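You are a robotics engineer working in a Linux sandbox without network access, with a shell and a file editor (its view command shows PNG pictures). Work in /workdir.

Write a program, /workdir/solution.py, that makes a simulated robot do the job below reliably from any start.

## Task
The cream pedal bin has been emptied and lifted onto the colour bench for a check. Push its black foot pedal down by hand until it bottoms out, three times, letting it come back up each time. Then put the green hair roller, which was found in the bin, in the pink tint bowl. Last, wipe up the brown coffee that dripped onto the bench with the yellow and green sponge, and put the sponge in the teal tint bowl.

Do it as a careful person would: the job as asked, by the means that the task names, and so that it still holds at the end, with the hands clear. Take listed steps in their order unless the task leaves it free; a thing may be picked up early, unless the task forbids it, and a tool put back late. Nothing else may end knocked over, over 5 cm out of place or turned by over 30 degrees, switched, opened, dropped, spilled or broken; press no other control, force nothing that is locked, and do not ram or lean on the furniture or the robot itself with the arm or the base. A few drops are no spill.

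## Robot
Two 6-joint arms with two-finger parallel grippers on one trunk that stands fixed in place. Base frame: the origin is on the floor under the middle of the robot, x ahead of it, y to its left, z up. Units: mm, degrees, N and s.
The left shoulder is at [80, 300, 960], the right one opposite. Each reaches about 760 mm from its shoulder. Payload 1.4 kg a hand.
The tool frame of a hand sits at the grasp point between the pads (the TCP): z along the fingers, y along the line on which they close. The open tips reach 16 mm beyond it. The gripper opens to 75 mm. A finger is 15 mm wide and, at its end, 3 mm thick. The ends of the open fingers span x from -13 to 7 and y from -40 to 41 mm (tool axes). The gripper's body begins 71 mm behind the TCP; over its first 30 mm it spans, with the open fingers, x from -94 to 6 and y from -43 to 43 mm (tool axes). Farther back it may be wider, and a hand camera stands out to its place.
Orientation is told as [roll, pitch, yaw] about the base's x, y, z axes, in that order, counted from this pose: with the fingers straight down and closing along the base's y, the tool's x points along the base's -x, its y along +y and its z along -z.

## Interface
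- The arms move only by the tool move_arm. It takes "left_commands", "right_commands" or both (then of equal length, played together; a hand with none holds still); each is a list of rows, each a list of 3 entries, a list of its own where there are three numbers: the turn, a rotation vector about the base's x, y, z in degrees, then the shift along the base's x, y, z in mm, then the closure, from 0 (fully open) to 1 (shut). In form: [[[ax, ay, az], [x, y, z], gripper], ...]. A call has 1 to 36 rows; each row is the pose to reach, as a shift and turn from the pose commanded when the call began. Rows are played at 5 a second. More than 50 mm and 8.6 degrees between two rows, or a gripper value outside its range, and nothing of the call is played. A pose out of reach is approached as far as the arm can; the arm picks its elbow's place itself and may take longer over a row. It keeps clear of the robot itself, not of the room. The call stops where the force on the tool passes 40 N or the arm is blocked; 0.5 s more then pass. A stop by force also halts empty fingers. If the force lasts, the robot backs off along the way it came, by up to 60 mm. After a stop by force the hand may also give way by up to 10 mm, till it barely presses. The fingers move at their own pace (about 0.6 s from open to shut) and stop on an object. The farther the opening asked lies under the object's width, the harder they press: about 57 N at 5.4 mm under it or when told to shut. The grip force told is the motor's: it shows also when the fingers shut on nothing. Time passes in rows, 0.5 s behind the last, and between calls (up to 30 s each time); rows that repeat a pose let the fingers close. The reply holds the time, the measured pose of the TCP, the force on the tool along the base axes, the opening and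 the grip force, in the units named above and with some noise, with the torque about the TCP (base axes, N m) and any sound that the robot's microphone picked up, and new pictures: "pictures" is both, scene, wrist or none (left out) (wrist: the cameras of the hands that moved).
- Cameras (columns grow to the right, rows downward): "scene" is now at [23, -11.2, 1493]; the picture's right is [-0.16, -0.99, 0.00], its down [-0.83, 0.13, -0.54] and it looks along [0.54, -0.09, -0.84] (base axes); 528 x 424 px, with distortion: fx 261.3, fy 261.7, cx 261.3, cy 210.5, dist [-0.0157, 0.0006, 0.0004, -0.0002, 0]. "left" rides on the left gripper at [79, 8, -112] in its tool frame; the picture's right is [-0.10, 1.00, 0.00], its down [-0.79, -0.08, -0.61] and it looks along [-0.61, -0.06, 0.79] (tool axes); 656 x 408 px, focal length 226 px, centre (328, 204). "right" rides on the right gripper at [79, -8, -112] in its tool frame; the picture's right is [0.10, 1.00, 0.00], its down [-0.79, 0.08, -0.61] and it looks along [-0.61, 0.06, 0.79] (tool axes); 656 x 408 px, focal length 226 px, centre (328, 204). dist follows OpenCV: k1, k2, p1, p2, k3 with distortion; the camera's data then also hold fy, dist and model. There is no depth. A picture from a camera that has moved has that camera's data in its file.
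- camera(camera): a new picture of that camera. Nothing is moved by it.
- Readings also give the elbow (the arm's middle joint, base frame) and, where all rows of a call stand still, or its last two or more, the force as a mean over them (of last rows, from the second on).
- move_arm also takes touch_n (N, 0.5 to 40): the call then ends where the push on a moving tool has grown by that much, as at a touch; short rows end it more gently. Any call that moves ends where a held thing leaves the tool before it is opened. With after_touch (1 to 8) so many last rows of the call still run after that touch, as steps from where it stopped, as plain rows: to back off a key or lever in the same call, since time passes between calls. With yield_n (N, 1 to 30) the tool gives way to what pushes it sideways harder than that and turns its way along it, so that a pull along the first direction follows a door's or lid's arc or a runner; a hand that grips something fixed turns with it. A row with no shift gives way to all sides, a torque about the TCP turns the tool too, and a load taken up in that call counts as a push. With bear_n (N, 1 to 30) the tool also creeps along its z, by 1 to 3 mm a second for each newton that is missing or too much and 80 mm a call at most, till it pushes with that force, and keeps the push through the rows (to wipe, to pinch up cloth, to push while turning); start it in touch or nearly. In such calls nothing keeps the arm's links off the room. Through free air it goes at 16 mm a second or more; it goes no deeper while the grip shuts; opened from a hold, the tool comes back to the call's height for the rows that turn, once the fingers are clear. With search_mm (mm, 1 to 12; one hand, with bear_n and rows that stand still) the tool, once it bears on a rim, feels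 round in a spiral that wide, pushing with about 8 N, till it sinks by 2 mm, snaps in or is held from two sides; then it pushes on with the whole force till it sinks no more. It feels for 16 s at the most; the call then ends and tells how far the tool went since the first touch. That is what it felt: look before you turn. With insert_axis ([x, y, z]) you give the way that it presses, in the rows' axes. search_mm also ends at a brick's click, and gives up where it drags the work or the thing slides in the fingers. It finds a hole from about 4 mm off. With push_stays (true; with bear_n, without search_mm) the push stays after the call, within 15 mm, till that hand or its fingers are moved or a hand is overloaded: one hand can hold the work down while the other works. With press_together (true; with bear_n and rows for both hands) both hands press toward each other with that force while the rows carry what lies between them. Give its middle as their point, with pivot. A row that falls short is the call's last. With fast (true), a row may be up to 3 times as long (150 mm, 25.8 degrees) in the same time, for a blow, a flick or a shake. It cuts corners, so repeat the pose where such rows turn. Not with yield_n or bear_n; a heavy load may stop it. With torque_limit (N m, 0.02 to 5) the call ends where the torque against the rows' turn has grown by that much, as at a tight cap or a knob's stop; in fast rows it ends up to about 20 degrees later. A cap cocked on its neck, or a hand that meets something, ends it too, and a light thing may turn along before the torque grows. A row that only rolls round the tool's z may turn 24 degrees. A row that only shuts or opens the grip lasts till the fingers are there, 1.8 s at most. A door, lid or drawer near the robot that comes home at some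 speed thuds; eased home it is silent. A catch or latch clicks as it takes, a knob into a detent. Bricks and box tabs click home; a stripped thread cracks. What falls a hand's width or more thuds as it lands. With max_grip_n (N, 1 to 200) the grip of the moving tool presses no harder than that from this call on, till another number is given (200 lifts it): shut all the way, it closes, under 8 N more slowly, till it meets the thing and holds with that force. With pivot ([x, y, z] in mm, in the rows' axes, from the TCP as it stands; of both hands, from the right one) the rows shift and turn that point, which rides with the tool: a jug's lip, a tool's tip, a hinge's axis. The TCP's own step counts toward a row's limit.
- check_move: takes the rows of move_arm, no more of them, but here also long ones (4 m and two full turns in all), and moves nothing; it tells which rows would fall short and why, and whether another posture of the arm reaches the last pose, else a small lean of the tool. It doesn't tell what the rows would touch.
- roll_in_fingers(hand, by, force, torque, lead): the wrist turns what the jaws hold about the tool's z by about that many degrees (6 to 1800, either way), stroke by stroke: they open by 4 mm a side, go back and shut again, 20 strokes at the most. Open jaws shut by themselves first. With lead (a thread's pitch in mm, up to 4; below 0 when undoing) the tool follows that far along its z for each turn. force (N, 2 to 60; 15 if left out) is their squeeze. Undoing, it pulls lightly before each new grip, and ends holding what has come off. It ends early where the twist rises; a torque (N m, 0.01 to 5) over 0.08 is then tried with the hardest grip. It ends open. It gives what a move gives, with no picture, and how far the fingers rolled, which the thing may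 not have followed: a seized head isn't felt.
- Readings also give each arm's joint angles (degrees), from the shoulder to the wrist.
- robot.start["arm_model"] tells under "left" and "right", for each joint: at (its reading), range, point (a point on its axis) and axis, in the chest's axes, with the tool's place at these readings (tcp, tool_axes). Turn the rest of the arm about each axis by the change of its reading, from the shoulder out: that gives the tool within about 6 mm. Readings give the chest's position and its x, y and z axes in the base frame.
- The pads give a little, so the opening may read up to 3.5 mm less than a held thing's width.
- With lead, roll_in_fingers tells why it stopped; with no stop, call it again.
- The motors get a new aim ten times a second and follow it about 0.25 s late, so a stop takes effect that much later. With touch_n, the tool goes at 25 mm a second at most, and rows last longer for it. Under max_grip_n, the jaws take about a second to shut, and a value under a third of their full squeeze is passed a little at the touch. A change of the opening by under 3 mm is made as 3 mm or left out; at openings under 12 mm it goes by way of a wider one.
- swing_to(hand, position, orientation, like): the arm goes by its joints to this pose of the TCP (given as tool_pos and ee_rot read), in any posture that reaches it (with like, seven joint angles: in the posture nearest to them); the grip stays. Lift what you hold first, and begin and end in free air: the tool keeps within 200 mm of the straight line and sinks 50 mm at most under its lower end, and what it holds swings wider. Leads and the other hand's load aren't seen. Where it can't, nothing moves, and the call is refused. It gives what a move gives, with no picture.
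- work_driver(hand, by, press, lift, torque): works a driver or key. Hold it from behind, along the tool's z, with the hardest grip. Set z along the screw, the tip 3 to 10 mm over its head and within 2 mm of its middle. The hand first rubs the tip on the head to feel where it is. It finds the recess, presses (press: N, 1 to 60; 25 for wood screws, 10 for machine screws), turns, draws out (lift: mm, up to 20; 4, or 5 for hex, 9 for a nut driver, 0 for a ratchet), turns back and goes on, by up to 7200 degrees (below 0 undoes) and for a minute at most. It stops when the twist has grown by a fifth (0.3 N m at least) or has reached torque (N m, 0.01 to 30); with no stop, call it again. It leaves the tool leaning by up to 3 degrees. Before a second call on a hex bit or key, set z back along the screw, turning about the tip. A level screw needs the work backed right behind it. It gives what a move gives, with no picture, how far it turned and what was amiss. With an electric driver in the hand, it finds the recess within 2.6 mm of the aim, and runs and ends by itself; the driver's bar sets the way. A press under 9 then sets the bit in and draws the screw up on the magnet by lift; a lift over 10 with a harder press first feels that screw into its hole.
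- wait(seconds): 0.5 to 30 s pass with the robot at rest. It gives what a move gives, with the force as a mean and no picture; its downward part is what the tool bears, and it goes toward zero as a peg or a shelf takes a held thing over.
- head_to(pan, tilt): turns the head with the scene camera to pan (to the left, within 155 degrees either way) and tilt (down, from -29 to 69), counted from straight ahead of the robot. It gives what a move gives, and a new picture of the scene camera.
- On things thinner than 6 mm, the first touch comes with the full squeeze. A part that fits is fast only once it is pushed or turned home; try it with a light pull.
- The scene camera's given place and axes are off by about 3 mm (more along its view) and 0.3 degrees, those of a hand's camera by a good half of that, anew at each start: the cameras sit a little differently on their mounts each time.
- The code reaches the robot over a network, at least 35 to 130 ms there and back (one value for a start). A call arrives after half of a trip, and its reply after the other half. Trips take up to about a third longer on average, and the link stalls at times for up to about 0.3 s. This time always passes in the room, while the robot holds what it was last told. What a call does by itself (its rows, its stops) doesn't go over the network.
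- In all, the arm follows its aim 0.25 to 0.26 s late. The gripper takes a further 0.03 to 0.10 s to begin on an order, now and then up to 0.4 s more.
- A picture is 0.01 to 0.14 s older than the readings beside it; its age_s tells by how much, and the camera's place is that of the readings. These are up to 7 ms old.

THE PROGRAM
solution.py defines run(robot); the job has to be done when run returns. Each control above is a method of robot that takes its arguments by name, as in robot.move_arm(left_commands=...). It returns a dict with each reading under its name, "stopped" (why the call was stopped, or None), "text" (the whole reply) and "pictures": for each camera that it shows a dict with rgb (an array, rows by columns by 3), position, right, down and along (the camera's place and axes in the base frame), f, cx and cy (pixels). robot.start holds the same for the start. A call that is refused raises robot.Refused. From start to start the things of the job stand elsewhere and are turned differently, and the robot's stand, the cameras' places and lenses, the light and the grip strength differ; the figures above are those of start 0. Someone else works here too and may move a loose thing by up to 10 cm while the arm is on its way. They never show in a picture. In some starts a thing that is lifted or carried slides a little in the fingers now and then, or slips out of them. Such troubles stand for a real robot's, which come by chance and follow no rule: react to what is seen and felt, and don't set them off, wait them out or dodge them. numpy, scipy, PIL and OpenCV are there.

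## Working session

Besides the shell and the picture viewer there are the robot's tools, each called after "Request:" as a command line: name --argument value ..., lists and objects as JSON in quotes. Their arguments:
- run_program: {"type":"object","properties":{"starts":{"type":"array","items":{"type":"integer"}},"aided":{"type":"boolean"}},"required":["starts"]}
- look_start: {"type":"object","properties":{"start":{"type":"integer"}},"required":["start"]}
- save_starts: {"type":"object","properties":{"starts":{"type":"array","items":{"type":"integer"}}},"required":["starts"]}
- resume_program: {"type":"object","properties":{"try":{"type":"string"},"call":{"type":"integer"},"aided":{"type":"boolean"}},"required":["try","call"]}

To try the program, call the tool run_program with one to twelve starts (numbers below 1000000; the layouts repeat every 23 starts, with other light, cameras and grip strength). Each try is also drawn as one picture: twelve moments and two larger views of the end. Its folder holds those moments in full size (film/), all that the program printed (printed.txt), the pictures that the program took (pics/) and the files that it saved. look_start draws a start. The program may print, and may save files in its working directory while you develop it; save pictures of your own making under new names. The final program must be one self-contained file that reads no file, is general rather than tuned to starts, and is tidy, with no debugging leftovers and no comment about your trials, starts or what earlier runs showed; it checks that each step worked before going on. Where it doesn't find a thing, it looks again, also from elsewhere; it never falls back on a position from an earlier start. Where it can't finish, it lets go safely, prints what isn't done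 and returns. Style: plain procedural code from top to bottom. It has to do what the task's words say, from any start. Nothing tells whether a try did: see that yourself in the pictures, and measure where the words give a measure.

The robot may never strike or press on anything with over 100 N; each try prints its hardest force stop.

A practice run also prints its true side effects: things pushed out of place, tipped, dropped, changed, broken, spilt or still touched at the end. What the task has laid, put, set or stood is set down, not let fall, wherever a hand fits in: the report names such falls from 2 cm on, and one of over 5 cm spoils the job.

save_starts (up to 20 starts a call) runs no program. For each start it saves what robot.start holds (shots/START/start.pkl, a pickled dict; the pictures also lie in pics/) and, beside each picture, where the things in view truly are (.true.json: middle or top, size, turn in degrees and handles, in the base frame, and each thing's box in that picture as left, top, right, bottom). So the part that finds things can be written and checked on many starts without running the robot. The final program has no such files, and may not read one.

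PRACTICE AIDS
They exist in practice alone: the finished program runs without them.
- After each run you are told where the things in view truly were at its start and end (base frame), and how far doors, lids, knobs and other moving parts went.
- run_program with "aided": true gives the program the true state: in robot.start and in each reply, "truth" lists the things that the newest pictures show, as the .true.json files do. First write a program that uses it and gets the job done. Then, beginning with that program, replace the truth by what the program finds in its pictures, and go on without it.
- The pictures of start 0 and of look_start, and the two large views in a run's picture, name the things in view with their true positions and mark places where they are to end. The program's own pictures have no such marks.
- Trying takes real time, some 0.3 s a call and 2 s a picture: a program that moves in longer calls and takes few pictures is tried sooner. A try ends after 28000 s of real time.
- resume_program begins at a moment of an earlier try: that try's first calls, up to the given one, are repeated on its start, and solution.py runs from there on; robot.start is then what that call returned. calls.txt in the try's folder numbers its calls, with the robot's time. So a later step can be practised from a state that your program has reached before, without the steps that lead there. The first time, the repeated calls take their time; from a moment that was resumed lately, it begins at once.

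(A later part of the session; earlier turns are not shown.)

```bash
        view = hand_view(robot, hand)
        error = sight(view, name)
        if error and reach(robot, hand, *as_read(over, R, error), 10.0, 3.0) and holding(hand):
            view = hand_view(robot, hand)
            error = sight(view, name)
        if not holding(hand):
            break
        if error is None:
            moved = find(view, name) or find(scene_view(robot), name)
            if moved is None:
                break
            print(f'the {name} has been moved')
            world[name] = moved
            continue
        if reach(robot, hand, *as_read(p + 16 * UP, R, error), 8.0, 3.0):
            reach(robot, hand, *as_read(p, R, error), 4.0)
        let_go(robot, hand, FULL_OPENING if held['name'] == 'sponge' else 62.0)
        return
    if holding(hand):
        set_on_bench(robot, hand)


def lies_in(name, bowl_name):
    """Whether the last survey shows the thing inside the bowl's rim."""
    view = latest['survey']
    rim = project(view, placed(rings((BOWL_RADIUS + 2, BOWL_HEIGHT)), world[bowl_name]['at'], 0))
    inside = np.zeros(view['known'].shape, np.uint8)
    cv2.fillConvexPoly(inside, np.rint(rim).astype(np.int32), 1)
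    mask = np.any([view[colour] for _, colour in SHAPES[name]['parts']], 0)
    pixel_area = (((world[bowl_name]['at'][0] - view['position'][0]) ** 2 + 600 ** 2) / view['f'] ** 2)
    for blob in blobs(mask):
        share = inside[blob[:, 1], blob[:, 0]]
        if share.sum(): print('   lies_in', name, share.mean(), share.sum() * pixel_area) #DEV
        if share.mean() > 0.8 and share.sum() * pixel_area > (2000 if name == 'sponge' else 300):
            return True
    return False


# ---------------------------------------------------------------- the roller

def roller_to_bowl(robot):
    for attempt in range(7):
        if not survey(robot, ['pink bowl']):
            continue
        if lies_in('roller', 'pink bowl'):
            return True
        if attempt < 6 and ('roller' in world or survey(robot, ['roller'])):
            grip = plan_grip('roller', ['right'], range(15, 56, 5), 30)
            if grip and take(robot, 'roller', grip):
                put_in_bowl(robot, 'right', 'pink bowl')
    return False


# ---------------------------------------------------------------- the coffee

def coffee_left(robot, hand, coffee):
    """Moves the sponge aside and gives the bench points around the patch that still look brown."""
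    middle = coffee.mean(0)
    radius = np.linalg.norm(coffee - middle, axis=1).max() + 20
    grid = level_grid(*(np.arange(k - radius - 20, k + radius + 20, 3) for k in middle[:2]), BENCH)
    distance = np.linalg.norm(grid - middle, axis=2)
    for aside in (radius + 70, radius + 120):
        spot = middle + [-20, aside, 60]
        travel(robot, hand, *carrying_pose(hand, spot, bearing(hand, spot), arms[hand]['held']['tilt']))
        if not holding(hand):
            return coffee
        view = scene_view(robot)
        visible = sample(view, view['known'], grid)
        if visible[distance < radius - 15].all():
            break
    tone = sample(view, view['tone'], grid)
    bench = visible & (sample(view, view['bare'] | view['brown'], grid) | (distance < radius - 15))
    brownness = np.where(bench, 1 - tone[..., 2] / (tone[..., 0] + 0.01), 0)
    brownness = np.where(bench, brownness - np.median(brownness[bench & (distance > radius - 10)]), 0)
    brownness = cv2.GaussianBlur(brownness, (0, 0), 1.5)
    print('   brownness', brownness[distance < radius].max().round(3), visible[distance < radius].mean()) #DEV
    return grid[(brownness > 0.035) & (distance < radius)]


def wipe(robot, hand, coffee):
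    """Presses the sponge on the bench and strokes it to and fro over the points, lane by lane."""
    held, obstacles = arms[hand]['held'], solids()
    half = SHAPES[held['shape']]['height'] / 2
    best = None
    for swing in (0, -15, 15, -30, 30, -45, 45, -60, 60):
        heading = bearing(hand, coffee.mean(0)) + swing
        ahead, aside = level(heading), level(heading + 90)
        near, far = (coffee @ ahead).min(), (coffee @ ahead).max()
        spread = max((far - near) / 2 - 24, 8)
        lanes = (near + far) / 2 + np.array([0, 0, -1, -1, 1, 1]) * spread
        ends = (coffee @ aside).max() + 14, (coffee @ aside).min() - 14
        corners = [lane * ahead + ends[(k + end) % 2] * aside + (BENCH + half) * UP
                   for k, lane in enumerate(lanes) for end in (0, 1)]
        poses = [carrying_pose(hand, corner, heading, held['tilt']) for corner in corners]
        qs = [joints_for(hand, p, R) for p, R in poses]
        gap = min(clearance(hand, q, opening_now(hand), obstacles, held['points']) for q in qs)
        score = min(gap, 30) - 0.1 * abs(swing) - max(0, 20 - min(spare_reach(q) for q in qs))
        if best is None or score > best[0]:
            best = score, [p for p, _ in poses], poses[0][1] @ held['turn'].T
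            dev = swing, round(gap), (far - near).round(), np.ptp(ends).round() #DEV
    print('   wipe plan', dev) #DEV
    _, points, R = best
    if not (travel(robot, hand, points[0] + 45 * UP, R) and reach(robot, hand, points[0] + 8 * UP, R, 10.0)):
        return
    q = joints_within_reach(hand, points[0], R)
    if not (move(robot, hand, [q + give(hand, q, -4.0 * UP)], 6.0, rest=1) and holding(hand)):
        return
    height = tool_pose(hand)[0][2]
    print('   wipe height', height - points[0][2]) #DEV
    goals = []
    for start, end in zip(points, points[1:]):
        way = end - start
        if np.linalg.norm(way) > 1:
            force = WIPE_FORCE * (0.5 * way / np.linalg.norm(way) - UP)
            for point in np.linspace(start, end, 3):
                q = joints_within_reach(hand, np.r_[point[:2], height], R)
                goals.append(q + give(hand, q, force))
    if move(robot, hand, goals, 14.0):
        reach(robot, hand, np.r_[points[-1][:2], height + 45], R)


def take_sponge(robot):
    """Takes the sponge with the left hand; one that lies awkwardly is first moved to a better spot."""
    grip = plan_grip('sponge', ['left'], (30, 35, 40, 45), 40)
    if grip is None or grip['gap'] < 5:
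        other = plan_grip('sponge', SIDE, range(10, 46, 5), 30)
        if other and (grip is None or other['gap'] > grip['gap'] + 3):
            if take(robot, 'sponge', other):
                set_on_bench(robot, other['hand'])
            return False
    return grip is not None and take(robot, 'sponge', grip)


def wipe_and_put_away(robot):
    """Whether the bench is clean, and whether the sponge lies in the teal bowl."""
    survey(robot, ['coffee', 'teal bowl', 'sponge'])
    coffee = left = latest['coffee']
    rounds = 0
    for _ in range(7):
        if 'sponge' in world and take_sponge(robot):
            while left is not None and len(left) and rounds < 6 and holding('left'):
                rounds += 1
                wipe(robot, 'left', left)
                if holding('left'):
                    left = coffee_left(robot, 'left', coffee)
            if holding('left') and 'teal bowl' in world:
                put_in_bowl(robot, 'left', 'teal bowl')
            elif holding('left'):
                set_on_bench(robot, 'left')
        if survey(robot, ['teal bowl']) and lies_in('sponge', 'teal bowl'):
            return left is not None and not len(left), True
        if 'sponge' not in world:
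            survey(robot, ['sponge'])
    return left is not None and not len(left), False


# ---------------------------------------------------------------- the job

def run(robot):
    for table in (world, arms, latest):
        table.clear()
    latest['reply'] = robot.start
    for hand in SIDE:
        arms[hand] = dict(aim=joints_now(hand), closure=0.0, held=None, parked=False)
    done = dict.fromkeys(['press the pedal three times', 'put the roller in the pink bowl',
                          'wipe up the coffee', 'put the sponge in the teal bowl'], False)
    try:
        done['press the pedal three times'] = press_pedal(robot)
        done['put the roller in the pink bowl'] = roller_to_bowl(robot)
        done['wipe up the coffee'], done['put the sponge in the teal bowl'] = wipe_and_put_away(robot)
    except robot.Refused as refusal:
        print('a call was refused:', refusal)
    for hand in SIDE:
        if holding(hand):
            set_on_bench(robot, hand)
        park(robot, hand)
    for step, finished in done.items():
        print('done:' if finished else 'NOT DONE:', step)
E
python3 - <<'E'
s=open('see.py').read()
a=s.index('def project'); b=s.index('def placed')
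t=s[a:b]
import re
def cut(t,name):
    i=t.index('def '+name); j=t.index('\n\n\n',i)+3
    return t[:i]+t[j:]
for n in('rings','block','level_grid'): t=cut(t,n)
t=t.replace("COLOURS[:4]","('green', 'yellow', 'teal', 'pink')").replace('gain = 14 *','gain = 8 *')
m=open('main.py').read().replace('#SEE#\n\n\n',t)
open('main.py','w').write(m)
E
cat > wrap.py <<'E'


import pickle as _pk, time as _tm
_run = run
class _Spy:
    def __init__(s, r): s.r = r; s.start = r.start; s.Refused = r.Refused; s.log = [('start', {}, r.start, {}, {})]; s.truth = {}
    def __getattr__(s, n):
        def f(**k):
            r = getattr(s.r, n)(**k)
            s.log.append((n, k, r, {a: dict(b) for a, b in world.items()}, {h: dict(a) for h, a in arms.items()}))
            for t in r.get('truth') or []:
                if t['name'] in ('sponge', 'hair roller'):
                    c = (t['centre'], t.get('tilt'))
                    if s.truth.get(t['name']) != c: print('      T', len(s.log) - 1, r.get('time'), t['name'], *c)
                    s.truth[t['name']] = c
            if 'heard' in r['text'] and n != 'camera': print('      call', len(s.log) - 1, r.get('time'), [l for l in r['text'].splitlines() if l.startswith('heard')])
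            return r
        return f
def run(robot):
    s = _Spy(robot); t = _tm.process_time()
    try: _run(s)
    finally:
        _pk.dump(s.log, open('log.pkl', 'wb')); print('cpu', round(_tm.process_time() - t))
E
cat > mk.sh <<'E'
cd /workdir
if [ "$1" = final ]; then grep -v '#DEV$' dev/main.py > solution.py; else cat dev/main.py dev/wrap.py > solution.py; fi
E
cat > tscene.py <<'E'
import sys,pickle,time,numpy as np,os
import main as M
from lay import load
class R:
    def __init__(s,d): s.d=d
    def camera(s,camera): return s.d
for s in [s for s in range(31) if os.path.exists(f'../shots/{s}/start.pkl')]:
    d=pickle.load(open(f'../shots/{s}/start.pkl','rb')); W=load(s); M.latest['reply']=d
    t=time.time(); v=M.scene_view(R(d)); o=[]
    b=M.find_bin(v); o.append('bin '+(str(np.round(np.r_[b['at']-150*M.level(b['yaw'])[:2]-W['pedal'][:2],b['yaw']])) if b else '-'))
    for n,k in(('sponge','sponge'),('roller','roller'),('teal bowl','teal'),('pink bowl','pink')):
        f=M.find(v,n)
        if f and n=='sponge': v=dict(v,green=v['green']&~M.silhouette(v,f,3))
        y={'sponge':lambda:(f['yaw']-W['syaw']+90)%180-90,'roller':lambda:0}.get(k,lambda:(f['yaw']-W[k+'_yaw']+180)%360-180)
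        o.append((f['shape'][:9]+' '+str(np.round(np.r_[f['at']-W[k][:2],y()]))) if f and k in W else '-')
    c=M.find_coffee(v); o.append(str((c.mean(0)-W['pedal'])[:2].round())+str(np.ptp(c,axis=0)[:2]) if c is not None else '-')
    print(s,*o,round(time.time()-t,1))
E
export OMP_NUM_THREADS=1; python3 tscene.py
```

```text
0 bin [-1. -1.  0.] sponge [ 1. -1.  2.] roller [-1.  0.  0.] teal bowl [-1.  0.  1.] - [-48. 261.][63. 27.] 1.0
1 bin [-1.  1.  0.] sponge [-2.  1. -1.] roller [-2. -0.  0.] teal bowl [ 0.  5. -0.] pink bowl [-3.  2. -2.] [-34. 268.][69. 36.] 1.2
2 bin [-5.  6.  1.] sponge [-5.  5. -0.] roller [-3.  4.  0.] teal bowl [-4.  8.  1.] - [-19. 278.][75. 45.] 0.6
3 bin [ 8.  1. -0.] sponge [10.  1.  0.] roller [8. 1. 0.] teal bowl [11.  3.  0.] - [-20. 308.][87. 69.] 0.9
5 bin [ 9.  2. -2.] sponge [11. -1. -0.] roller [10. -1.  0.] teal bowl [16.  0.  0.] - [ -0. 285.][84. 72.] 1.1
6 bin [-7.  3. -2.] sponge [-4. -2. -0.] roller [-7.  1.  0.] teal bowl [-6. -3. -1.] - [-25. 280.][75. 66.] 1.0
7 bin [-1. -1. -0.] sponge [-1. -1. -1.] roller [-2. -1.  0.] teal bowl [ 2. -1. -0.] - [-45. 281.][81. 69.] 1.0
9 bin [-8.  2.  0.] sponge [-5.  1. -1.] roller [-9.  1.  0.] teal bowl [-6.  1. -1.] - [-53. 266.][60. 27.] 1.0
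10 bin [-5.  1.  0.] sponge [-2.  2.  0.] roller [-3.  2.  0.] teal bowl [-1.  3. -0.] - [-13. 288.][81. 66.] 0.9
11 bin [1. 1. 0.] sponge [ 1.  0. -0.] roller [1. 0. 0.] teal bowl [1. 2. 0.] - [-32. 283.][66. 33.] 1.1
12 bin [1. 5. 0.] sponge [ 2.  4. -1.] roller [1. 4. 0.] teal bowl [ 3.  7. -1.] pink bowl [1. 6. 1.] - 1.3
13 bin [-0.  3.  1.] sponge [0. 4. 1.] roller [1. 5. 0.] teal bowl [2. 6. 0.] - [-17. 272.][75. 39.] 1.0
14 bin [3. 0. 0.] sponge [ 6.  0. -1.] roller [5. 1. 0.] teal bowl [ 7.  3. -1.] pink bowl [  4.   4. -17.] - 1.2
15 bin [3. 4. 0.] sponge [ 3.  5. -0.] roller [3. 4. 0.] teal bowl [7. 6. 1.] - [ -1. 288.][81. 66.] 1.1
16 bin [ 2. -1. -1.] sponge [ 5. -4.  0.] roller [ 4. -4.  0.] teal bowl [ 5. -2.  2.] pink bowl [  5.  -2. 129.] - 1.1
17 bin [-6.  1.  0.] sponge [-2.  0.  1.] roller [-6.  2.  0.] teal bowl [-1. -1.  0.] pink bowl [ -6.   5. 112.] [-24. 306.][72. 69.] 1.2
18 bin [-5. -2. -0.] sponge [-3. -3. -0.] roller [-4. -3.  0.] teal bowl [-4. -5.  0.] - - 1.0
19 bin [-2.  7. -1.] sponge [-1.  1. -0.] roller [-1.  3.  0.] teal bowl [-4.  4. -0.] pink bowl [-3.  4.  0.] [-22. 274.][57. 60.] 1.3
20 bin [ 5. -1. -0.] sponge [ 5. -2. -0.] roller [ 4. -1.  0.] teal bowl [8. 0. 2.] pink bowl [ 3. -0.  0.] - 1.3
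21 bin [1. 2. 0.] sponge [ 1.  3. -0.] roller [2. 1. 0.] teal bowl [4. 5. 0.] - [-15. 286.][81. 69.] 1.2
22 bin [-1.  7. -1.] sponge [-0.  5. -1.] roller [-2.  5.  0.] teal bowl [1. 6. 0.] pink bowl [ -3.   7. 112.] [-30. 255.][78. 48.] 1.2
23 bin [3. 3. 0.] sponge [5. 4. 1.] roller [4. 4. 0.] teal bowl [7. 7. 1.] pink bowl [  3.   6. -37.] [-42. 271.][69. 30.] 1.3
24 bin - sponge [ 7.  3. -3.] roller [ 4. -2.  0.] teal bowl [11.  6. -0.] pink bowl [ 7. -1. -1.] [-28. 269.][60. 27.] 1.3
25 bin [11.  2.  0.] sponge [11.  2.  0.] roller [12.  2.  0.] teal bowl [15.  5.  1.] - [ -2. 277.][78. 48.] 0.7
26 bin [ 0.  1. -0.] sponge [2. 0. 0.] roller [1. 1. 0.] teal bowl [ 1. -0. -0.] - [-29. 305.][84. 69.] 1.1
28 bin [ 1.  7. -2.] sponge [3. 3. 0.] roller [3. 4. 0.] teal bowl [0. 4. 2.] - [-11. 287.][84. 72.] 1.0
29 bin [ 3.  6. -2.] sponge [5. 1. 0.] roller [3. 1. 0.] teal bowl [6. 1. 0.] - [-16. 284.][78. 69.] 1.1
30 bin [ 2.  3. -0.] sponge [ 3.  1. -0.] roller [3. 1. 0.] teal bowl [ 6.  5. -0.] - [-44. 286.][78. 66.] 1.0
```

```bash
cd /workdir && cat dev/main.py
```

```text
"""Presses the bin's pedal three times, puts the hair roller in the pink bowl,
wipes up the coffee with the sponge and puts the sponge in the teal bowl.

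Things are found by matching their outlines in the scene camera. Close to a thing, the
hand's camera tells where the fingers truly are. Units: mm, degrees, N.
"""
from itertools import product

import cv2
import numpy as np
from scipy.optimize import least_squares
from scipy.spatial.transform import Rotation as Rot

BENCH = 860.0                       # height of the bench top
UP = np.array([0.0, 0.0, 1.0])
DOWN = np.diag([-1.0, 1.0, -1.0])   # tool axes with the fingers straight down
SIDE = {'left': 1.0, 'right': -1.0}

UPPER_ARM, FOREARM, WRIST_LINK, FOREARM_BEND = 264.0, 252.3, 74.0, 13.8
WRIST_POINT = np.array([-44.0, 0.0, -166.3])        # in the tool frame
STIFFNESS = np.array([75, 75, 75, 9.5, 9.5, 9.5])   # of the joints, N m per radian
FRICTION_LAG = np.array([0.15, 0.5, 0.4, 0.4, 0.15, 0.2])
FULL_OPENING, FINGER_TIP = 75.0, 16.0

PEDAL_AHEAD, PEDAL_TOP, PEDAL_STROKE = 150.0, 44.0, 26.0
BIN_HEIGHT, BOWL_HEIGHT, BOWL_RADIUS = 345.0, 56.0, 66.0
HOVER = BENCH + 92.0                # the empty fingers pass over all low things at this height
WIPE_FORCE = 5.5

world = {}      # the things as last seen, by name
arms = {}       # for each hand: the commanded joints, the closure and what it holds
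latest = {}     # the last reply and the last survey picture


# ---------------------------------------------------------------- shapes

def rings(*profile):
    """Points on a body of revolution, given as (radius, height) pairs."""
    a = np.linspace(0, 2 * np.pi, 24, endpoint=False)
    return np.vstack([np.c_[r * np.cos(a), r * np.sin(a), np.full(24, z)] for r, z in profile])


def block(x0, x1, half_y, z0, z1, bevel=3.0):
    """Corners of a box with bevelled upright edges."""
    plan = [(x0, half_y - bevel), (x0 + bevel, half_y), (x1 - bevel, half_y), (x1, half_y - bevel)]
    return np.array([[x, s * y, z] for x, y in plan for s in (-1, 1) for z in (z0, z1)], float)


def bowl(colour):
    body = rings((38, 0), (52, 20), (BOWL_RADIUS, BOWL_HEIGHT))
    return dict(parts=[(body, colour), (block(60, 102, 17, 49, 55), colour)], yaws=range(0, 360, 30),
                solids=[(0, 0, 0, BOWL_RADIUS, BOWL_HEIGHT), (82, 20, 17, 0, BOWL_HEIGHT)])


def sponge(parts, half_width, height):
    return dict(parts=parts, yaws=range(0, 180, 30), solids=[(0, 45, half_width, 0, height)],
                height=height, grip_height=height - 8, least_opening=6, squeeze=18)


def roller(points, yaws, solid, grip_height):
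    return dict(parts=[(points, 'green')], yaws=yaws, solids=[solid],
                height=solid[4], grip_height=grip_height, least_opening=20, squeeze=12)


# parts: convex pieces with their colour; solids: (middle x, half x, half y, rounding, top)
SHAPES = {
    'bin': dict(parts=[(rings((125, 0), (125, 22)), 'dark'), (rings((122, 22), (122, 200)), None),
                       (block(-172, -126, 40, 34, PEDAL_TOP), 'dark')],
                solids=[(0, 0, 0, 126, BIN_HEIGHT + 30), (-PEDAL_AHEAD, 23, 40, 0, PEDAL_TOP)]),
    'pink bowl': bowl('pink'),
    'teal bowl': bowl('teal'),
    'sponge': sponge([(block(-45, 45, 30, 0, 24), 'yellow'), (block(-45, 45, 30, 24, 32), 'green')], 30, 32),
    'sponge upside down': sponge([(block(-45, 45, 30, 0, 8), 'green'), (block(-45, 45, 30, 8, 32), 'yellow')], 30, 32),
    'roller': roller(rings((18, 0), (18, 55)), [0], (0, 0, 0, 19, 55), 33),
    'roller lying': roller(rings((18, -27.5), (18, 27.5))[:, ::-1] + 18 * UP, range(0, 180, 30),
                           (0, 28, 18, 0, 36), 21),
}


def placed(points, at, yaw):
    """A shape's points for a thing that stands on the bench."""
    return points @ Rot.from_euler('z', yaw, degrees=True).as_matrix().T + [at[0], at[1], BENCH]


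def level(heading):
    return np.array([np.cos(np.radians(heading)), np.sin(np.radians(heading)), 0.0])


def level_grid(xs, ys, z):
    x, y = np.meshgrid(xs, ys, indexing='ij')
    return np.stack([x, y, np.full_like(x, z)], -1)


# ---------------------------------------------------------------- arm geometry

def orient(heading, tilt, lean=0.0, roll=0.0):
    """Tool axes with the fingers tilted from straight down toward the heading."""
    turn = Rot.from_euler('ZXY', [heading, lean, -tilt], degrees=True) * Rot.from_euler('z', roll, degrees=True)
    return turn.as_matrix() @ DOWN


def arm_base(hand):
    return np.array([60.0, 300.0 * SIDE[hand], 960.0])


def bearing(hand, point):
    """Heading from the arm's base to a point."""
    return np.degrees(np.arctan2(point[1] - arm_base(hand)[1], point[0] - arm_base(hand)[0]))


def joints_for(hand, p, R):
    """The six joint angles for a tool pose; out of reach, the arm is stretched toward it."""
    wrist = p + R @ WRIST_POINT - arm_base(hand)
    swing = np.arctan2(wrist[1], wrist[0])
    out, fingers = level(np.degrees(swing)), R[:, 2]
    tilt = np.arctan2(fingers @ out, -fingers[2])
    motor = np.cos(tilt) * out + np.sin(tilt) * UP
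    r, h = wrist @ out - 20 - WRIST_LINK * np.sin(tilt), wrist[2] + WRIST_LINK * np.cos(tilt)
    bend = np.arccos(np.clip((r * r + h * h - UPPER_ARM ** 2 - FOREARM ** 2) / (2 * UPPER_ARM * FOREARM), -1, 1))
    shoulder = np.arctan2(r, h) - np.arctan2(FOREARM * np.sin(bend), UPPER_ARM + FOREARM * np.cos(bend))
    elbow = bend + np.radians(FOREARM_BEND)
    return np.degrees([swing, shoulder, elbow, np.pi - tilt - shoulder - elbow,
                       np.arcsin(fingers[1] * out[0] - fingers[0] * out[1]),
                       np.arctan2(-R[:, 1] @ motor, -R[:, 0] @ motor)])


def chain(hand, q):
    """The tool's position and axes, and a point and the direction of each joint's axis."""
    a = np.radians(q)
    out, across = level(q[0]), level(q[0] + 90)
    ray = lambda angle: np.sin(angle) * out + np.cos(angle) * UP
    shoulder = arm_base(hand) + 20 * out
    elbow = shoulder + UPPER_ARM * ray(a[1])
    knuckle = elbow + FOREARM * ray(a[1] + a[2] - np.radians(FOREARM_BEND))
    link, motor = ray(a[1:4].sum()), ray(a[1:4].sum() - np.pi / 2)
    wrist = knuckle + WRIST_LINK * link
    fingers = np.cos(a[4]) * link + np.sin(a[4]) * across
    side = np.cos(a[4]) * across - np.sin(a[4]) * link
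    R = np.array([-np.cos(a[5]) * motor - np.sin(a[5]) * side, np.cos(a[5]) * side - np.sin(a[5]) * motor, fingers]).T
    return (wrist - R @ WRIST_POINT, R, np.array([arm_base(hand), shoulder, elbow, knuckle, wrist, wrist]),
            np.array([UP, across, across, across, motor, -fingers]))


def spare_reach(q):
    """How much farther the arm could stretch; negative near the end of a wrist joint's range."""
    if abs(q[3]) > 83 or abs(q[4]) > 75 or abs(q[5]) > 110:
        return -1.0
    return (UPPER_ARM + FOREARM) * (1 - np.cos(np.radians(q[2] - FOREARM_BEND) / 2))


def joints_within_reach(hand, p, R):
    """Joint angles for the pose, with the fingers tilted farther outward if the reach needs it."""
    outward = Rot.from_rotvec(-level(bearing(hand, p) + 90), degrees=True).as_matrix()
    for _ in range(20):
        q = joints_for(hand, p, R)
        if q[2] > FOREARM_BEND + 14:
            break
        R = outward @ R
    return q


def give(hand, q, force, moment=(0.0, 0.0, 0.0)):
    """How far the soft joints must be commanded beyond q for the tool to exert this load."""
    p, _, points, axes = chain(hand, q)
    return np.degrees((axes * (np.cross(p - points, force) / 1000 + moment)).sum(1) / STIFFNESS)


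def finger_balls():
    """Balls (x, y, z, radius) that fill one finger, y counted from its pad."""
    sections = ((14, -9, 4), (4, -15, 7), (-10, -26, 12), (-25, -42, 17), (-42, -62, 22), (-58, -84, 25))
    return np.array([[x, thick / 2, z, thick / 2 + 1] for z, back, thick in sections
                     for x in np.linspace(back + thick / 2, 7 - thick / 2, (20 - back) // 14 + 1)])


FINGER_BALLS = finger_balls()
BODY_BALLS = np.array([[x, y, -85, 19] for x in (-80, -56, -32, -8) for y in (-30, 0, 30)]
                      + [[-44, 0, z, 33] for z in (-115, -140, -166, -190)]
                      + [[x, 4, -120, 9] for x in (0, 20, 40, 60)] + [[84, 8, -118, 17]], float)


def arm_balls(hand, q, opening):
    """Middles and radii of balls that fill the hand, its camera, the wrist and the forearm."""
    p, R, points, axes = chain(hand, q)
    pad = FINGER_BALLS + [0, opening / 2, 0, 0]
    tool = np.vstack([pad, pad * [1, -1, 1, 1], BODY_BALLS * [1, SIDE[hand], 1, 1]])
    motors = [points[4] + 50 * axes[4], points[4] + 75 * axes[4], points[3] + 40 * axes[4]]
    forearm = [points[3] + k * (points[2] - points[3]) for k in np.linspace(0, 1, 6)]
    return np.vstack([p + tool[:, :3] @ R.T, motors, forearm]), np.r_[tool[:, 3], [35] * 3, [40] * 6]


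def solids(but=()):
    """Rows (x, y, cos, sin, half x, half y, rounding, top) for the things on the bench."""
    return np.array([[*(thing['at'] + x * level(thing['yaw'])[:2]), *level(thing['yaw'])[:2], *size]
                     for name, thing in world.items() if name not in but
                     for x, *size in SHAPES[thing['shape']]['solids']]).reshape(-1, 8)


def distances(points, obstacles):
    """For each point, the distance to the nearest of the solids."""
    x, y, cos, sin, half_x, half_y, rounding, top = obstacles.T
    dx, dy = points[:, :1] - x, points[:, 1:2] - y
    a, b = np.abs(dx * cos + dy * sin) - half_x, np.abs(dy * cos - dx * sin) - half_y
    plan = np.hypot(np.maximum(a, 0), np.maximum(b, 0)) + np.minimum(np.maximum(a, b), 0) - rounding
    above = points[:, 2:] - BENCH - top
    gap = np.hypot(np.maximum(plan, 0), np.maximum(above, 0)) + np.minimum(np.maximum(plan, above), 0)
    return gap.min(1, initial=500.0)


def clearance(hand, q, opening, obstacles, load=None, free_tips=False):
    """The least gap between the arm and the room, less an allowance for the hand's uncertain lean."""
    p, R = chain(hand, q)[:2]
    middles, radii = arm_balls(hand, q, opening)
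    lever = np.linalg.norm(middles - p, axis=1)
    gaps = distances(middles, obstacles)
    if free_tips:
        gaps[lever < 40] = 500.0
    gaps = np.minimum(gaps, np.where(middles[:, 2] > p[2], middles[:, 2] - BENCH, 500.0) + 60 * (lever < 70))
    gap = (gaps - radii - 0.06 * np.minimum(lever, 150)).min()
    return gap if load is None else min(gap, distances(p + load @ R.T, obstacles).min())


# ---------------------------------------------------------------- moving

def tool_pose(hand):
    reply = latest['reply']
    return (np.array(reply[hand + '_tool_pos'], float),
            Rot.from_euler('xyz', reply[hand + '_ee_rot'], degrees=True).as_matrix() @ DOWN)


def joints_now(hand):
    return joints_for(hand, *tool_pose(hand))


def opening_now(hand):
    return latest['reply'][hand + '_opening']


def between(hand, q0, q1, step):
    """Joint rows from q0 to q1, with the tool going at most about step mm from one to the next."""
    length = np.linalg.norm(chain(hand, q1)[0] - chain(hand, q0)[0])
    count = int(np.ceil(max(length / step, np.abs(q1 - q0).max() / 8, 1)))
    while True:
        rows = np.linspace(q0, q1, count + 1)
        poses = [chain(hand, q)[:2] for q in rows]
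        if all(np.linalg.norm(p1 - p0) < 45 and np.trace(R1 @ R0.T) > 1 + 2 * np.cos(np.radians(8))
               for (p0, R0), (p1, R1) in zip(poses, poses[1:])):
            return list(rows[1:])
        count += 1


def move(robot, hand, goals, step=30.0, rest=0, opening=None, **options):
    """Commands the joints through the goals. False if the robot stopped on the way."""
    arm = arms[hand]
    if opening is not None:
        arm['closure'] = 1 - opening / FULL_OPENING
    path = [q for q0, q1 in zip([arm['aim']] + goals, goals) for q in between(hand, q0, q1, step)]
    path += [goals[-1]] * rest
    pictures = options.pop('pictures', None)
    latest['heard'] = ''
    while path:
        part, path = path[:36], path[36:]
        p0, R0 = chain(hand, arm['aim'])[:2]
        rows = [[Rot.from_matrix(R @ R0.T).as_rotvec(degrees=True).tolist(), (p - p0).tolist(), arm['closure']]
                for p, R, _, _ in (chain(hand, q) for q in part)]
        if pictures and not path:
            options['pictures'] = pictures
        reply = latest['reply'] = robot.move_arm(**{hand + '_commands': rows}, **options)
        latest['heard'] += ''.join(line for line in reply['text'].splitlines() if line.startswith('heard'))
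        arm['aim'] = part[-1]
        if reply['stopped']:
            print(f"{hand} arm stopped: {reply['stopped']}")
            q = joints_now(hand)
            arm['aim'] = q - give(hand, q, reply[hand + '_ft_force'], reply[hand + '_moment'])
            return False
    return True


def reach(robot, hand, p, R, step=12.0, within=None, **options):
    """A short move to a pose; if within is given, it is corrected till the readings are that close."""
    goal = joints_within_reach(hand, p, R)
    lead = FRICTION_LAG * np.tanh((goal - joints_now(hand)) / 0.3)
    if not move(robot, hand, [goal + lead], step, **options):
        return False
    for _ in range(3 if within else 0):
        if np.linalg.norm(tool_pose(hand)[0] - p) < within:
            break
        if not move(robot, hand, [arms[hand]['aim'] + np.clip(goal - joints_now(hand), -1.2, 1.2)], step):
            return False
    return True


def travel(robot, hand, p, R, opening=None):
    """A long move through free air, drawn back and raised as far as the things in the way need."""
    start, goal = joints_now(hand), joints_within_reach(hand, p, R)
    held = arms[hand]['held']
    obstacles, load = solids(), held['points'] if held else None
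    gap = lambda q: clearance(hand, q, max(opening_now(hand), opening or 0), obstacles, load)
    wanted = min(25.0, gap(start) - 1, gap(goal) - 1)

    def withdrawn(q, back, rise):
        at, axes = chain(hand, q)[:2]
        return joints_within_reach(hand, at - back * level(q[0]) + rise * UP, axes)

    best = None
    for back, rise in sorted(product((0, 50, 100, 160), (0, 30, 70)), key=sum):
        route = [withdrawn(start, back, rise), withdrawn(goal, back, rise), goal]
        rows = [q for q0, q1 in zip([start] + route, route) for q in np.linspace(q0, q1, 10)]
        least = min(gap(q) for q in rows) - 50 * any(abs(q[3]) > 87 for q in route)
        if best is None or least > best[0]:
            best = least, route
        if least >= wanted:
            break
    arms[hand]['parked'] = False
    return move(robot, hand, best[1], 22.0 if held else 32.0, opening=opening)


def rise(robot, hand, height, step=12.0):
    """Lifts the tool straight up to the height, if it is lower."""
    p, R = tool_pose(hand)
    return p[2] > height - 5 or reach(robot, hand, np.r_[p[:2], height], R, step)


def park(robot, hand):
    """Swings an empty arm out to its side, clear of the bench and of the scene camera's view."""
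    if not arms[hand]['parked']:
        rise(robot, hand, HOVER + 25, 20.0)
< truncated lines 328-708 >
..., FULL_OPENING, obstacles) for q in poses)
            score = min(gap, 18) - cost - 0.2 * max(0, 30 - spare)
            if best is None or score > best['score']:
                best = dict(score=score, gap=gap, hand=hand, p=p, R=R, heading=heading, tilt=tilt, slide=slide)
                best['lean'] = lean #DEV
    print('   grip plan', best and {k: v for k, v in best.items() if k != 'R'}) #DEV
    return best


def holding(hand):
    """Whether the fingers are still on what they took."""
    held = arms[hand]['held']
    if held and not SHAPES[held['shape']]['least_opening'] < opening_now(hand) < 62:
        print(f"the {held['name']} is not in the fingers")
        arms[hand]['held'] = None
    return arms[hand]['held'] is not None


def take(robot, name, grip):
    """Goes down on the thing, correcting by the hand's camera, grips it and lifts it."""
    hand, p, R = grip['hand'], grip['p'], grip['R']
    shape = SHAPES[world[name]['shape']]
    if not travel(robot, hand, np.r_[(p - 25 * level(grip['heading']))[:2], HOVER], R, FULL_OPENING):
        return False
    for height, within in ((BENCH + shape['height'] + 22, 3.0), (p[2], 2.5)):
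        error = sight(hand_view(robot, hand), name)
        if error is None or not reach(robot, hand, *as_read(np.r_[p[:2], height], R, error), 10.0, within):
            return False
    error = sight(hand_view(robot, hand), name)
    if error is None:
        return False
    if np.linalg.norm(tool_pose(hand)[0] + error[0] - p) > 4:
        reach(robot, hand, *as_read(p, R, error), 6.0, 2.5)
    miss = tool_pose(hand)[0] + error[0] - p
    print('   miss', miss.round(1)) #DEV
    if np.linalg.norm(miss) > 11:
        return False
    move(robot, hand, [arms[hand]['aim']], rest=8, opening=0.0, max_grip_n=shape['squeeze'])
    thing = world.pop(name)
    R_level = orient(grip['heading'], grip['tilt'])
    middle = np.r_[thing['at'], BENCH + shape['height'] / 2]
    points = placed(np.vstack([points for points, _ in shape['parts']]), thing['at'], thing['yaw'])
    arms[hand]['held'] = dict(name=name, shape=thing['shape'], tilt=grip['tilt'], turn=R.T @ error[1] @ R,
                              middle=(middle - p - miss) @ R_level * [1, 0, 1], points=(points - p) @ R_level)
    if holding(hand):
        rise(robot, hand, p[2] - error[0][2] + BOWL_HEIGHT + 16)
    if not holding(hand):
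        let_go(robot, hand)
    return holding(hand)


def carrying_pose(hand, middle, heading, tilt):
    """The true tool pose that brings the middle of the held thing to a point."""
    R = orient(heading, tilt)
    return middle - R @ arms[hand]['held']['middle'], R


def let_go(robot, hand, opening=FULL_OPENING):
    """Opens the fingers where they are and lifts them away."""
    move(robot, hand, [arms[hand]['aim']], rest=4, opening=opening)
    arms[hand]['held'] = None
    rise(robot, hand, tool_pose(hand)[0][2] + 30, 6.0)
    rise(robot, hand, HOVER + 15)


def set_on_bench(robot, hand):
    """Sets the held thing down on a bare spot from which it is easy to take again."""
    held, view, obstacles = arms[hand]['held'], latest['survey'], solids()
    taker = 'left' if held['name'] == 'sponge' else 'right'
    height = SHAPES[held['shape']]['height']
    best = None
    for spot in level_grid(np.arange(380., 620, 15), np.arange(-400., 460, 20), BENCH).reshape(-1, 3):
        bare = sample(view, view['bare'], placed(rings((30, 0), (60, 0), (80, 0)), spot, 0)).mean()
        for swing in (0, -30, 30, -60, 60) if bare > 0.75 else ():
            p, R = carrying_pose(hand, spot + height / 2 * UP, bearing(taker, spot) + swing, held['tilt'])
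            q = joints_for(hand, p, R)
            again = joints_for(taker, p, orient(bearing(taker, spot) + swing, 40))
            if min(spare_reach(q), spare_reach(again), spare_reach(joints_for(hand, p + 75 * UP, R))) < 20:
                continue
            score = (min(clearance(hand, q, FULL_OPENING, obstacles, held['points']), 35) + 150 * bare
                     - 0.1 * abs(swing) - 0.04 * np.linalg.norm(p - tool_pose(hand)[0]))
            if best is None or score > best[0]:
                best = score, p, R @ held['turn'].T
    if best:
        _, p, R = best
        rise(robot, hand, p[2] + BOWL_HEIGHT + 16)
        if travel(robot, hand, p + (BOWL_HEIGHT + 16) * UP, R) and holding(hand):
            reach(robot, hand, p + 12 * UP, R, 10.0)
            reach(robot, hand, p - 4 * UP, R, 4.0)
    else:
        p, R = tool_pose(hand)
        reach(robot, hand, np.r_[p[:2], BENCH + SHAPES[held['shape']]['grip_height']], R, 6.0)
    let_go(robot, hand)


def plan_bowl(hand, name, rest_height):
    """The true tool pose in which the held thing rests in the middle of the bowl."""
    held, obstacles = arms[hand]['held'], solids(but=[name])
    middle = np.r_[world[name]['at'], BENCH + rest_height]
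    rim = placed(rings((BOWL_RADIUS, BOWL_HEIGHT)), middle, 0)
    best = None
    for swing, extra, short in product((0, -10, 10, -20, 20, -35, 35), range(0, 31, 3), (0, 4, 8)):
        heading = bearing(hand, middle) + swing
        p, R = carrying_pose(hand, middle - short * level(heading), heading, held['tilt'] + extra)
        poses = [joints_for(hand, p + dz * UP, R) for dz in (0, 70)]
        spare = min(spare_reach(q) for q in poses)
        if spare < 6:
            continue
        gap = min(min(clearance(hand, q, FULL_OPENING, obstacles) for q in poses),
                  np.linalg.norm(rim - p - R @ BODY_BALLS[-1, :3], axis=1).min() - 26)
        score = min(gap, 18) - 0.5 * extra - 0.06 * abs(swing) - 0.5 * short - 0.35 * max(0, 20 - spare)
        if best is None or score > best[0]:
            best = score, p, R, heading
            dev = swing, extra, short, round(gap), round(spare) #DEV
    print('   bowl plan', best and dev) #DEV
    return best and best[1:]


def put_in_bowl(robot, hand, name):
    """Carries the held thing over the bowl, centres it by the hand's camera, lowers it and lets go."""
    held = arms[hand]['held']
    half = SHAPES[held['shape']]['height'] / 2
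    rest_height = 38.0 if held['name'] == 'sponge' else half + 4
    for _ in range(4):
        plan = plan_bowl(hand, name, rest_height)
        if not plan:
            break
        p, R, heading = plan
        over = p + (BOWL_HEIGHT + 22 + half - rest_height) * UP
        if not (travel(robot, hand, over - 45 * level(heading) + 8 * UP, R @ held['turn'].T) and holding(hand)):
            break
        view = hand_view(robot, hand)
        error = sight(view, name)
        if error and reach(robot, hand, *as_read(over, R, error), 10.0, 3.0) and holding(hand):
            view = hand_view(robot, hand)
            error = sight(view, name)
        if not holding(hand):
            break
        if error is None:
            moved = find(view, name) or find(scene_view(robot), name)
            if moved is None:
                break
            print(f'the {name} has been moved')
            world[name] = moved
            continue
        if reach(robot, hand, *as_read(p + 16 * UP, R, error), 8.0, 3.0):
            reach(robot, hand, *as_read(p, R, error), 4.0)
        let_go(robot, hand, FULL_OPENING if held['name'] == 'sponge' else 62.0)
        return
    if holding(hand):
        set_on_bench(robot, hand)


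def lies_in(name, bowl_name):
    """Whether the last survey shows the thing inside the bowl's rim."""
    view = latest['survey']
    rim = project(view, placed(rings((BOWL_RADIUS + 2, BOWL_HEIGHT)), world[bowl_name]['at'], 0))
    inside = np.zeros(view['known'].shape, np.uint8)
    cv2.fillConvexPoly(inside, np.rint(rim).astype(np.int32), 1)
    mask = np.any([view[colour] for _, colour in SHAPES[name]['parts']], 0)
    pixel_area = (((world[bowl_name]['at'][0] - view['position'][0]) ** 2 + 600 ** 2) / view['f'] ** 2)
    for blob in blobs(mask):
        share = inside[blob[:, 1], blob[:, 0]]
        if share.sum(): print('   lies_in', name, share.mean(), share.sum() * pixel_area) #DEV
        if share.mean() > 0.8 and share.sum() * pixel_area > (2000 if name == 'sponge' else 300):
            return True
    return False


# ---------------------------------------------------------------- the roller

def roller_to_bowl(robot):
    for attempt in range(7):
        if not survey(robot, ['pink bowl']):
            continue
        if lies_in('roller', 'pink bowl'):
            return True
        if attempt < 6 and ('roller' in world or survey(robot, ['roller'])):
            grip = plan_grip('roller', ['right'], range(15, 56, 5), 30)
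            if grip and take(robot, 'roller', grip):
                put_in_bowl(robot, 'right', 'pink bowl')
    return False


# ---------------------------------------------------------------- the coffee

def coffee_left(robot, hand, coffee):
    """Moves the sponge aside and gives the bench points around the patch that still look brown."""
    middle = coffee.mean(0)
    radius = np.linalg.norm(coffee - middle, axis=1).max() + 20
    grid = level_grid(*(np.arange(k - radius - 20, k + radius + 20, 3) for k in middle[:2]), BENCH)
    distance = np.linalg.norm(grid - middle, axis=2)
    for aside in (radius + 70, radius + 120):
        spot = middle + [-20, aside, 60]
        travel(robot, hand, *carrying_pose(hand, spot, bearing(hand, spot), arms[hand]['held']['tilt']))
        if not holding(hand):
            return coffee
        view = scene_view(robot)
        visible = sample(view, view['known'], grid)
        if visible[distance < radius - 15].all():
            break
    tone = sample(view, view['tone'], grid)
    bench = visible & (sample(view, view['bare'] | view['brown'], grid) | (distance < radius - 15))
    brownness = np.where(bench, 1 - tone[..., 2] / (tone[..., 0] + 0.01), 0)
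    brownness = np.where(bench, brownness - np.median(brownness[bench & (distance > radius - 10)]), 0)
    brownness = cv2.GaussianBlur(brownness, (0, 0), 1.5)
    print('   brownness', brownness[distance < radius].max().round(3), visible[distance < radius].mean()) #DEV
    return grid[(brownness > 0.035) & (distance < radius)]


def wipe(robot, hand, coffee):
    """Presses the sponge on the bench and strokes it to and fro over the points, lane by lane."""
    held, obstacles = arms[hand]['held'], solids()
    half = SHAPES[held['shape']]['height'] / 2
    best = None
    for swing in (0, -15, 15, -30, 30, -45, 45, -60, 60):
        heading = bearing(hand, coffee.mean(0)) + swing
        ahead, aside = level(heading), level(heading + 90)
        near, far = (coffee @ ahead).min(), (coffee @ ahead).max()
        spread = max((far - near) / 2 - 24, 8)
        lanes = (near + far) / 2 + np.array([0, 0, -1, -1, 1, 1]) * spread
        ends = (coffee @ aside).max() + 14, (coffee @ aside).min() - 14
        corners = [lane * ahead + ends[(k + end) % 2] * aside + (BENCH + half) * UP
                   for k, lane in enumerate(lanes) for end in (0, 1)]
        poses = [carrying_pose(hand, corner, heading, held['tilt']) for corner in corners]
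        qs = [joints_for(hand, p, R) for p, R in poses]
        gap = min(clearance(hand, q, opening_now(hand), obstacles, held['points']) for q in qs)
        score = min(gap, 30) - 0.1 * abs(swing) - max(0, 20 - min(spare_reach(q) for q in qs))
        if best is None or score > best[0]:
            best = score, [p for p, _ in poses], poses[0][1] @ held['turn'].T
            dev = swing, round(gap), (far - near).round(), np.ptp(ends).round() #DEV
    print('   wipe plan', dev) #DEV
    _, points, R = best
    if not (travel(robot, hand, points[0] + 45 * UP, R) and reach(robot, hand, points[0] + 8 * UP, R, 10.0)):
        return
    q = joints_within_reach(hand, points[0], R)
    if not (move(robot, hand, [q + give(hand, q, -4.0 * UP)], 6.0, rest=1) and holding(hand)):
        return
    height = tool_pose(hand)[0][2]
    print('   wipe height', height - points[0][2]) #DEV
    goals = []
    for start, end in zip(points, points[1:]):
        way = end - start
        if np.linalg.norm(way) > 1:
            force = WIPE_FORCE * (0.5 * way / np.linalg.norm(way) - UP)
            for point in np.linspace(start, end, 3):
                q = joints_within_reach(hand, np.r_[point[:2], height], R)
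                goals.append(q + give(hand, q, force))
    if move(robot, hand, goals, 14.0):
        reach(robot, hand, np.r_[points[-1][:2], height + 45], R)


def take_sponge(robot):
    """Takes the sponge with the left hand; one that lies awkwardly is first moved to a better spot."""
    grip = plan_grip('sponge', ['left'], (30, 35, 40, 45), 40)
    if grip is None or grip['gap'] < 5:
        other = plan_grip('sponge', SIDE, range(10, 46, 5), 30)
        if other and (grip is None or other['gap'] > grip['gap'] + 3):
            if take(robot, 'sponge', other):
                set_on_bench(robot, other['hand'])
            return False
    return grip is not None and take(robot, 'sponge', grip)


def wipe_and_put_away(robot):
    """Whether the bench is clean, and whether the sponge lies in the teal bowl."""
    survey(robot, ['coffee', 'teal bowl', 'sponge'])
    coffee = left = latest['coffee']
    rounds = 0
    for _ in range(7):
        if 'sponge' in world and take_sponge(robot):
            while left is not None and len(left) and rounds < 6 and holding('left'):
                rounds += 1
                wipe(robot, 'left', left)
                if holding('left'):
                    left = coffee_left(robot, 'left', coffee)
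            if holding('left') and 'teal bowl' in world:
                put_in_bowl(robot, 'left', 'teal bowl')
            elif holding('left'):
                set_on_bench(robot, 'left')
        if survey(robot, ['teal bowl']) and lies_in('sponge', 'teal bowl'):
            return left is not None and not len(left), True
        if 'sponge' not in world:
            survey(robot, ['sponge'])
    return left is not None and not len(left), False


# ---------------------------------------------------------------- the job

def run(robot):
    for table in (world, arms, latest):
        table.clear()
    latest['reply'] = robot.start
    for hand in SIDE:
        arms[hand] = dict(aim=joints_now(hand), closure=0.0, held=None, parked=False)
    done = dict.fromkeys(['press the pedal three times', 'put the roller in the pink bowl',
                          'wipe up the coffee', 'put the sponge in the teal bowl'], False)
    try:
        done['press the pedal three times'] = press_pedal(robot)
        done['put the roller in the pink bowl'] = roller_to_bowl(robot)
        done['wipe up the coffee'], done['put the sponge in the teal bowl'] = wipe_and_put_away(robot)
    except robot.Refused as refusal:
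        print('a call was refused:', refusal)
    for hand in SIDE:
        if holding(hand):
            set_on_bench(robot, hand)
        park(robot, hand)
    for step, finished in done.items():
        print('done:' if finished else 'NOT DONE:', step)
```

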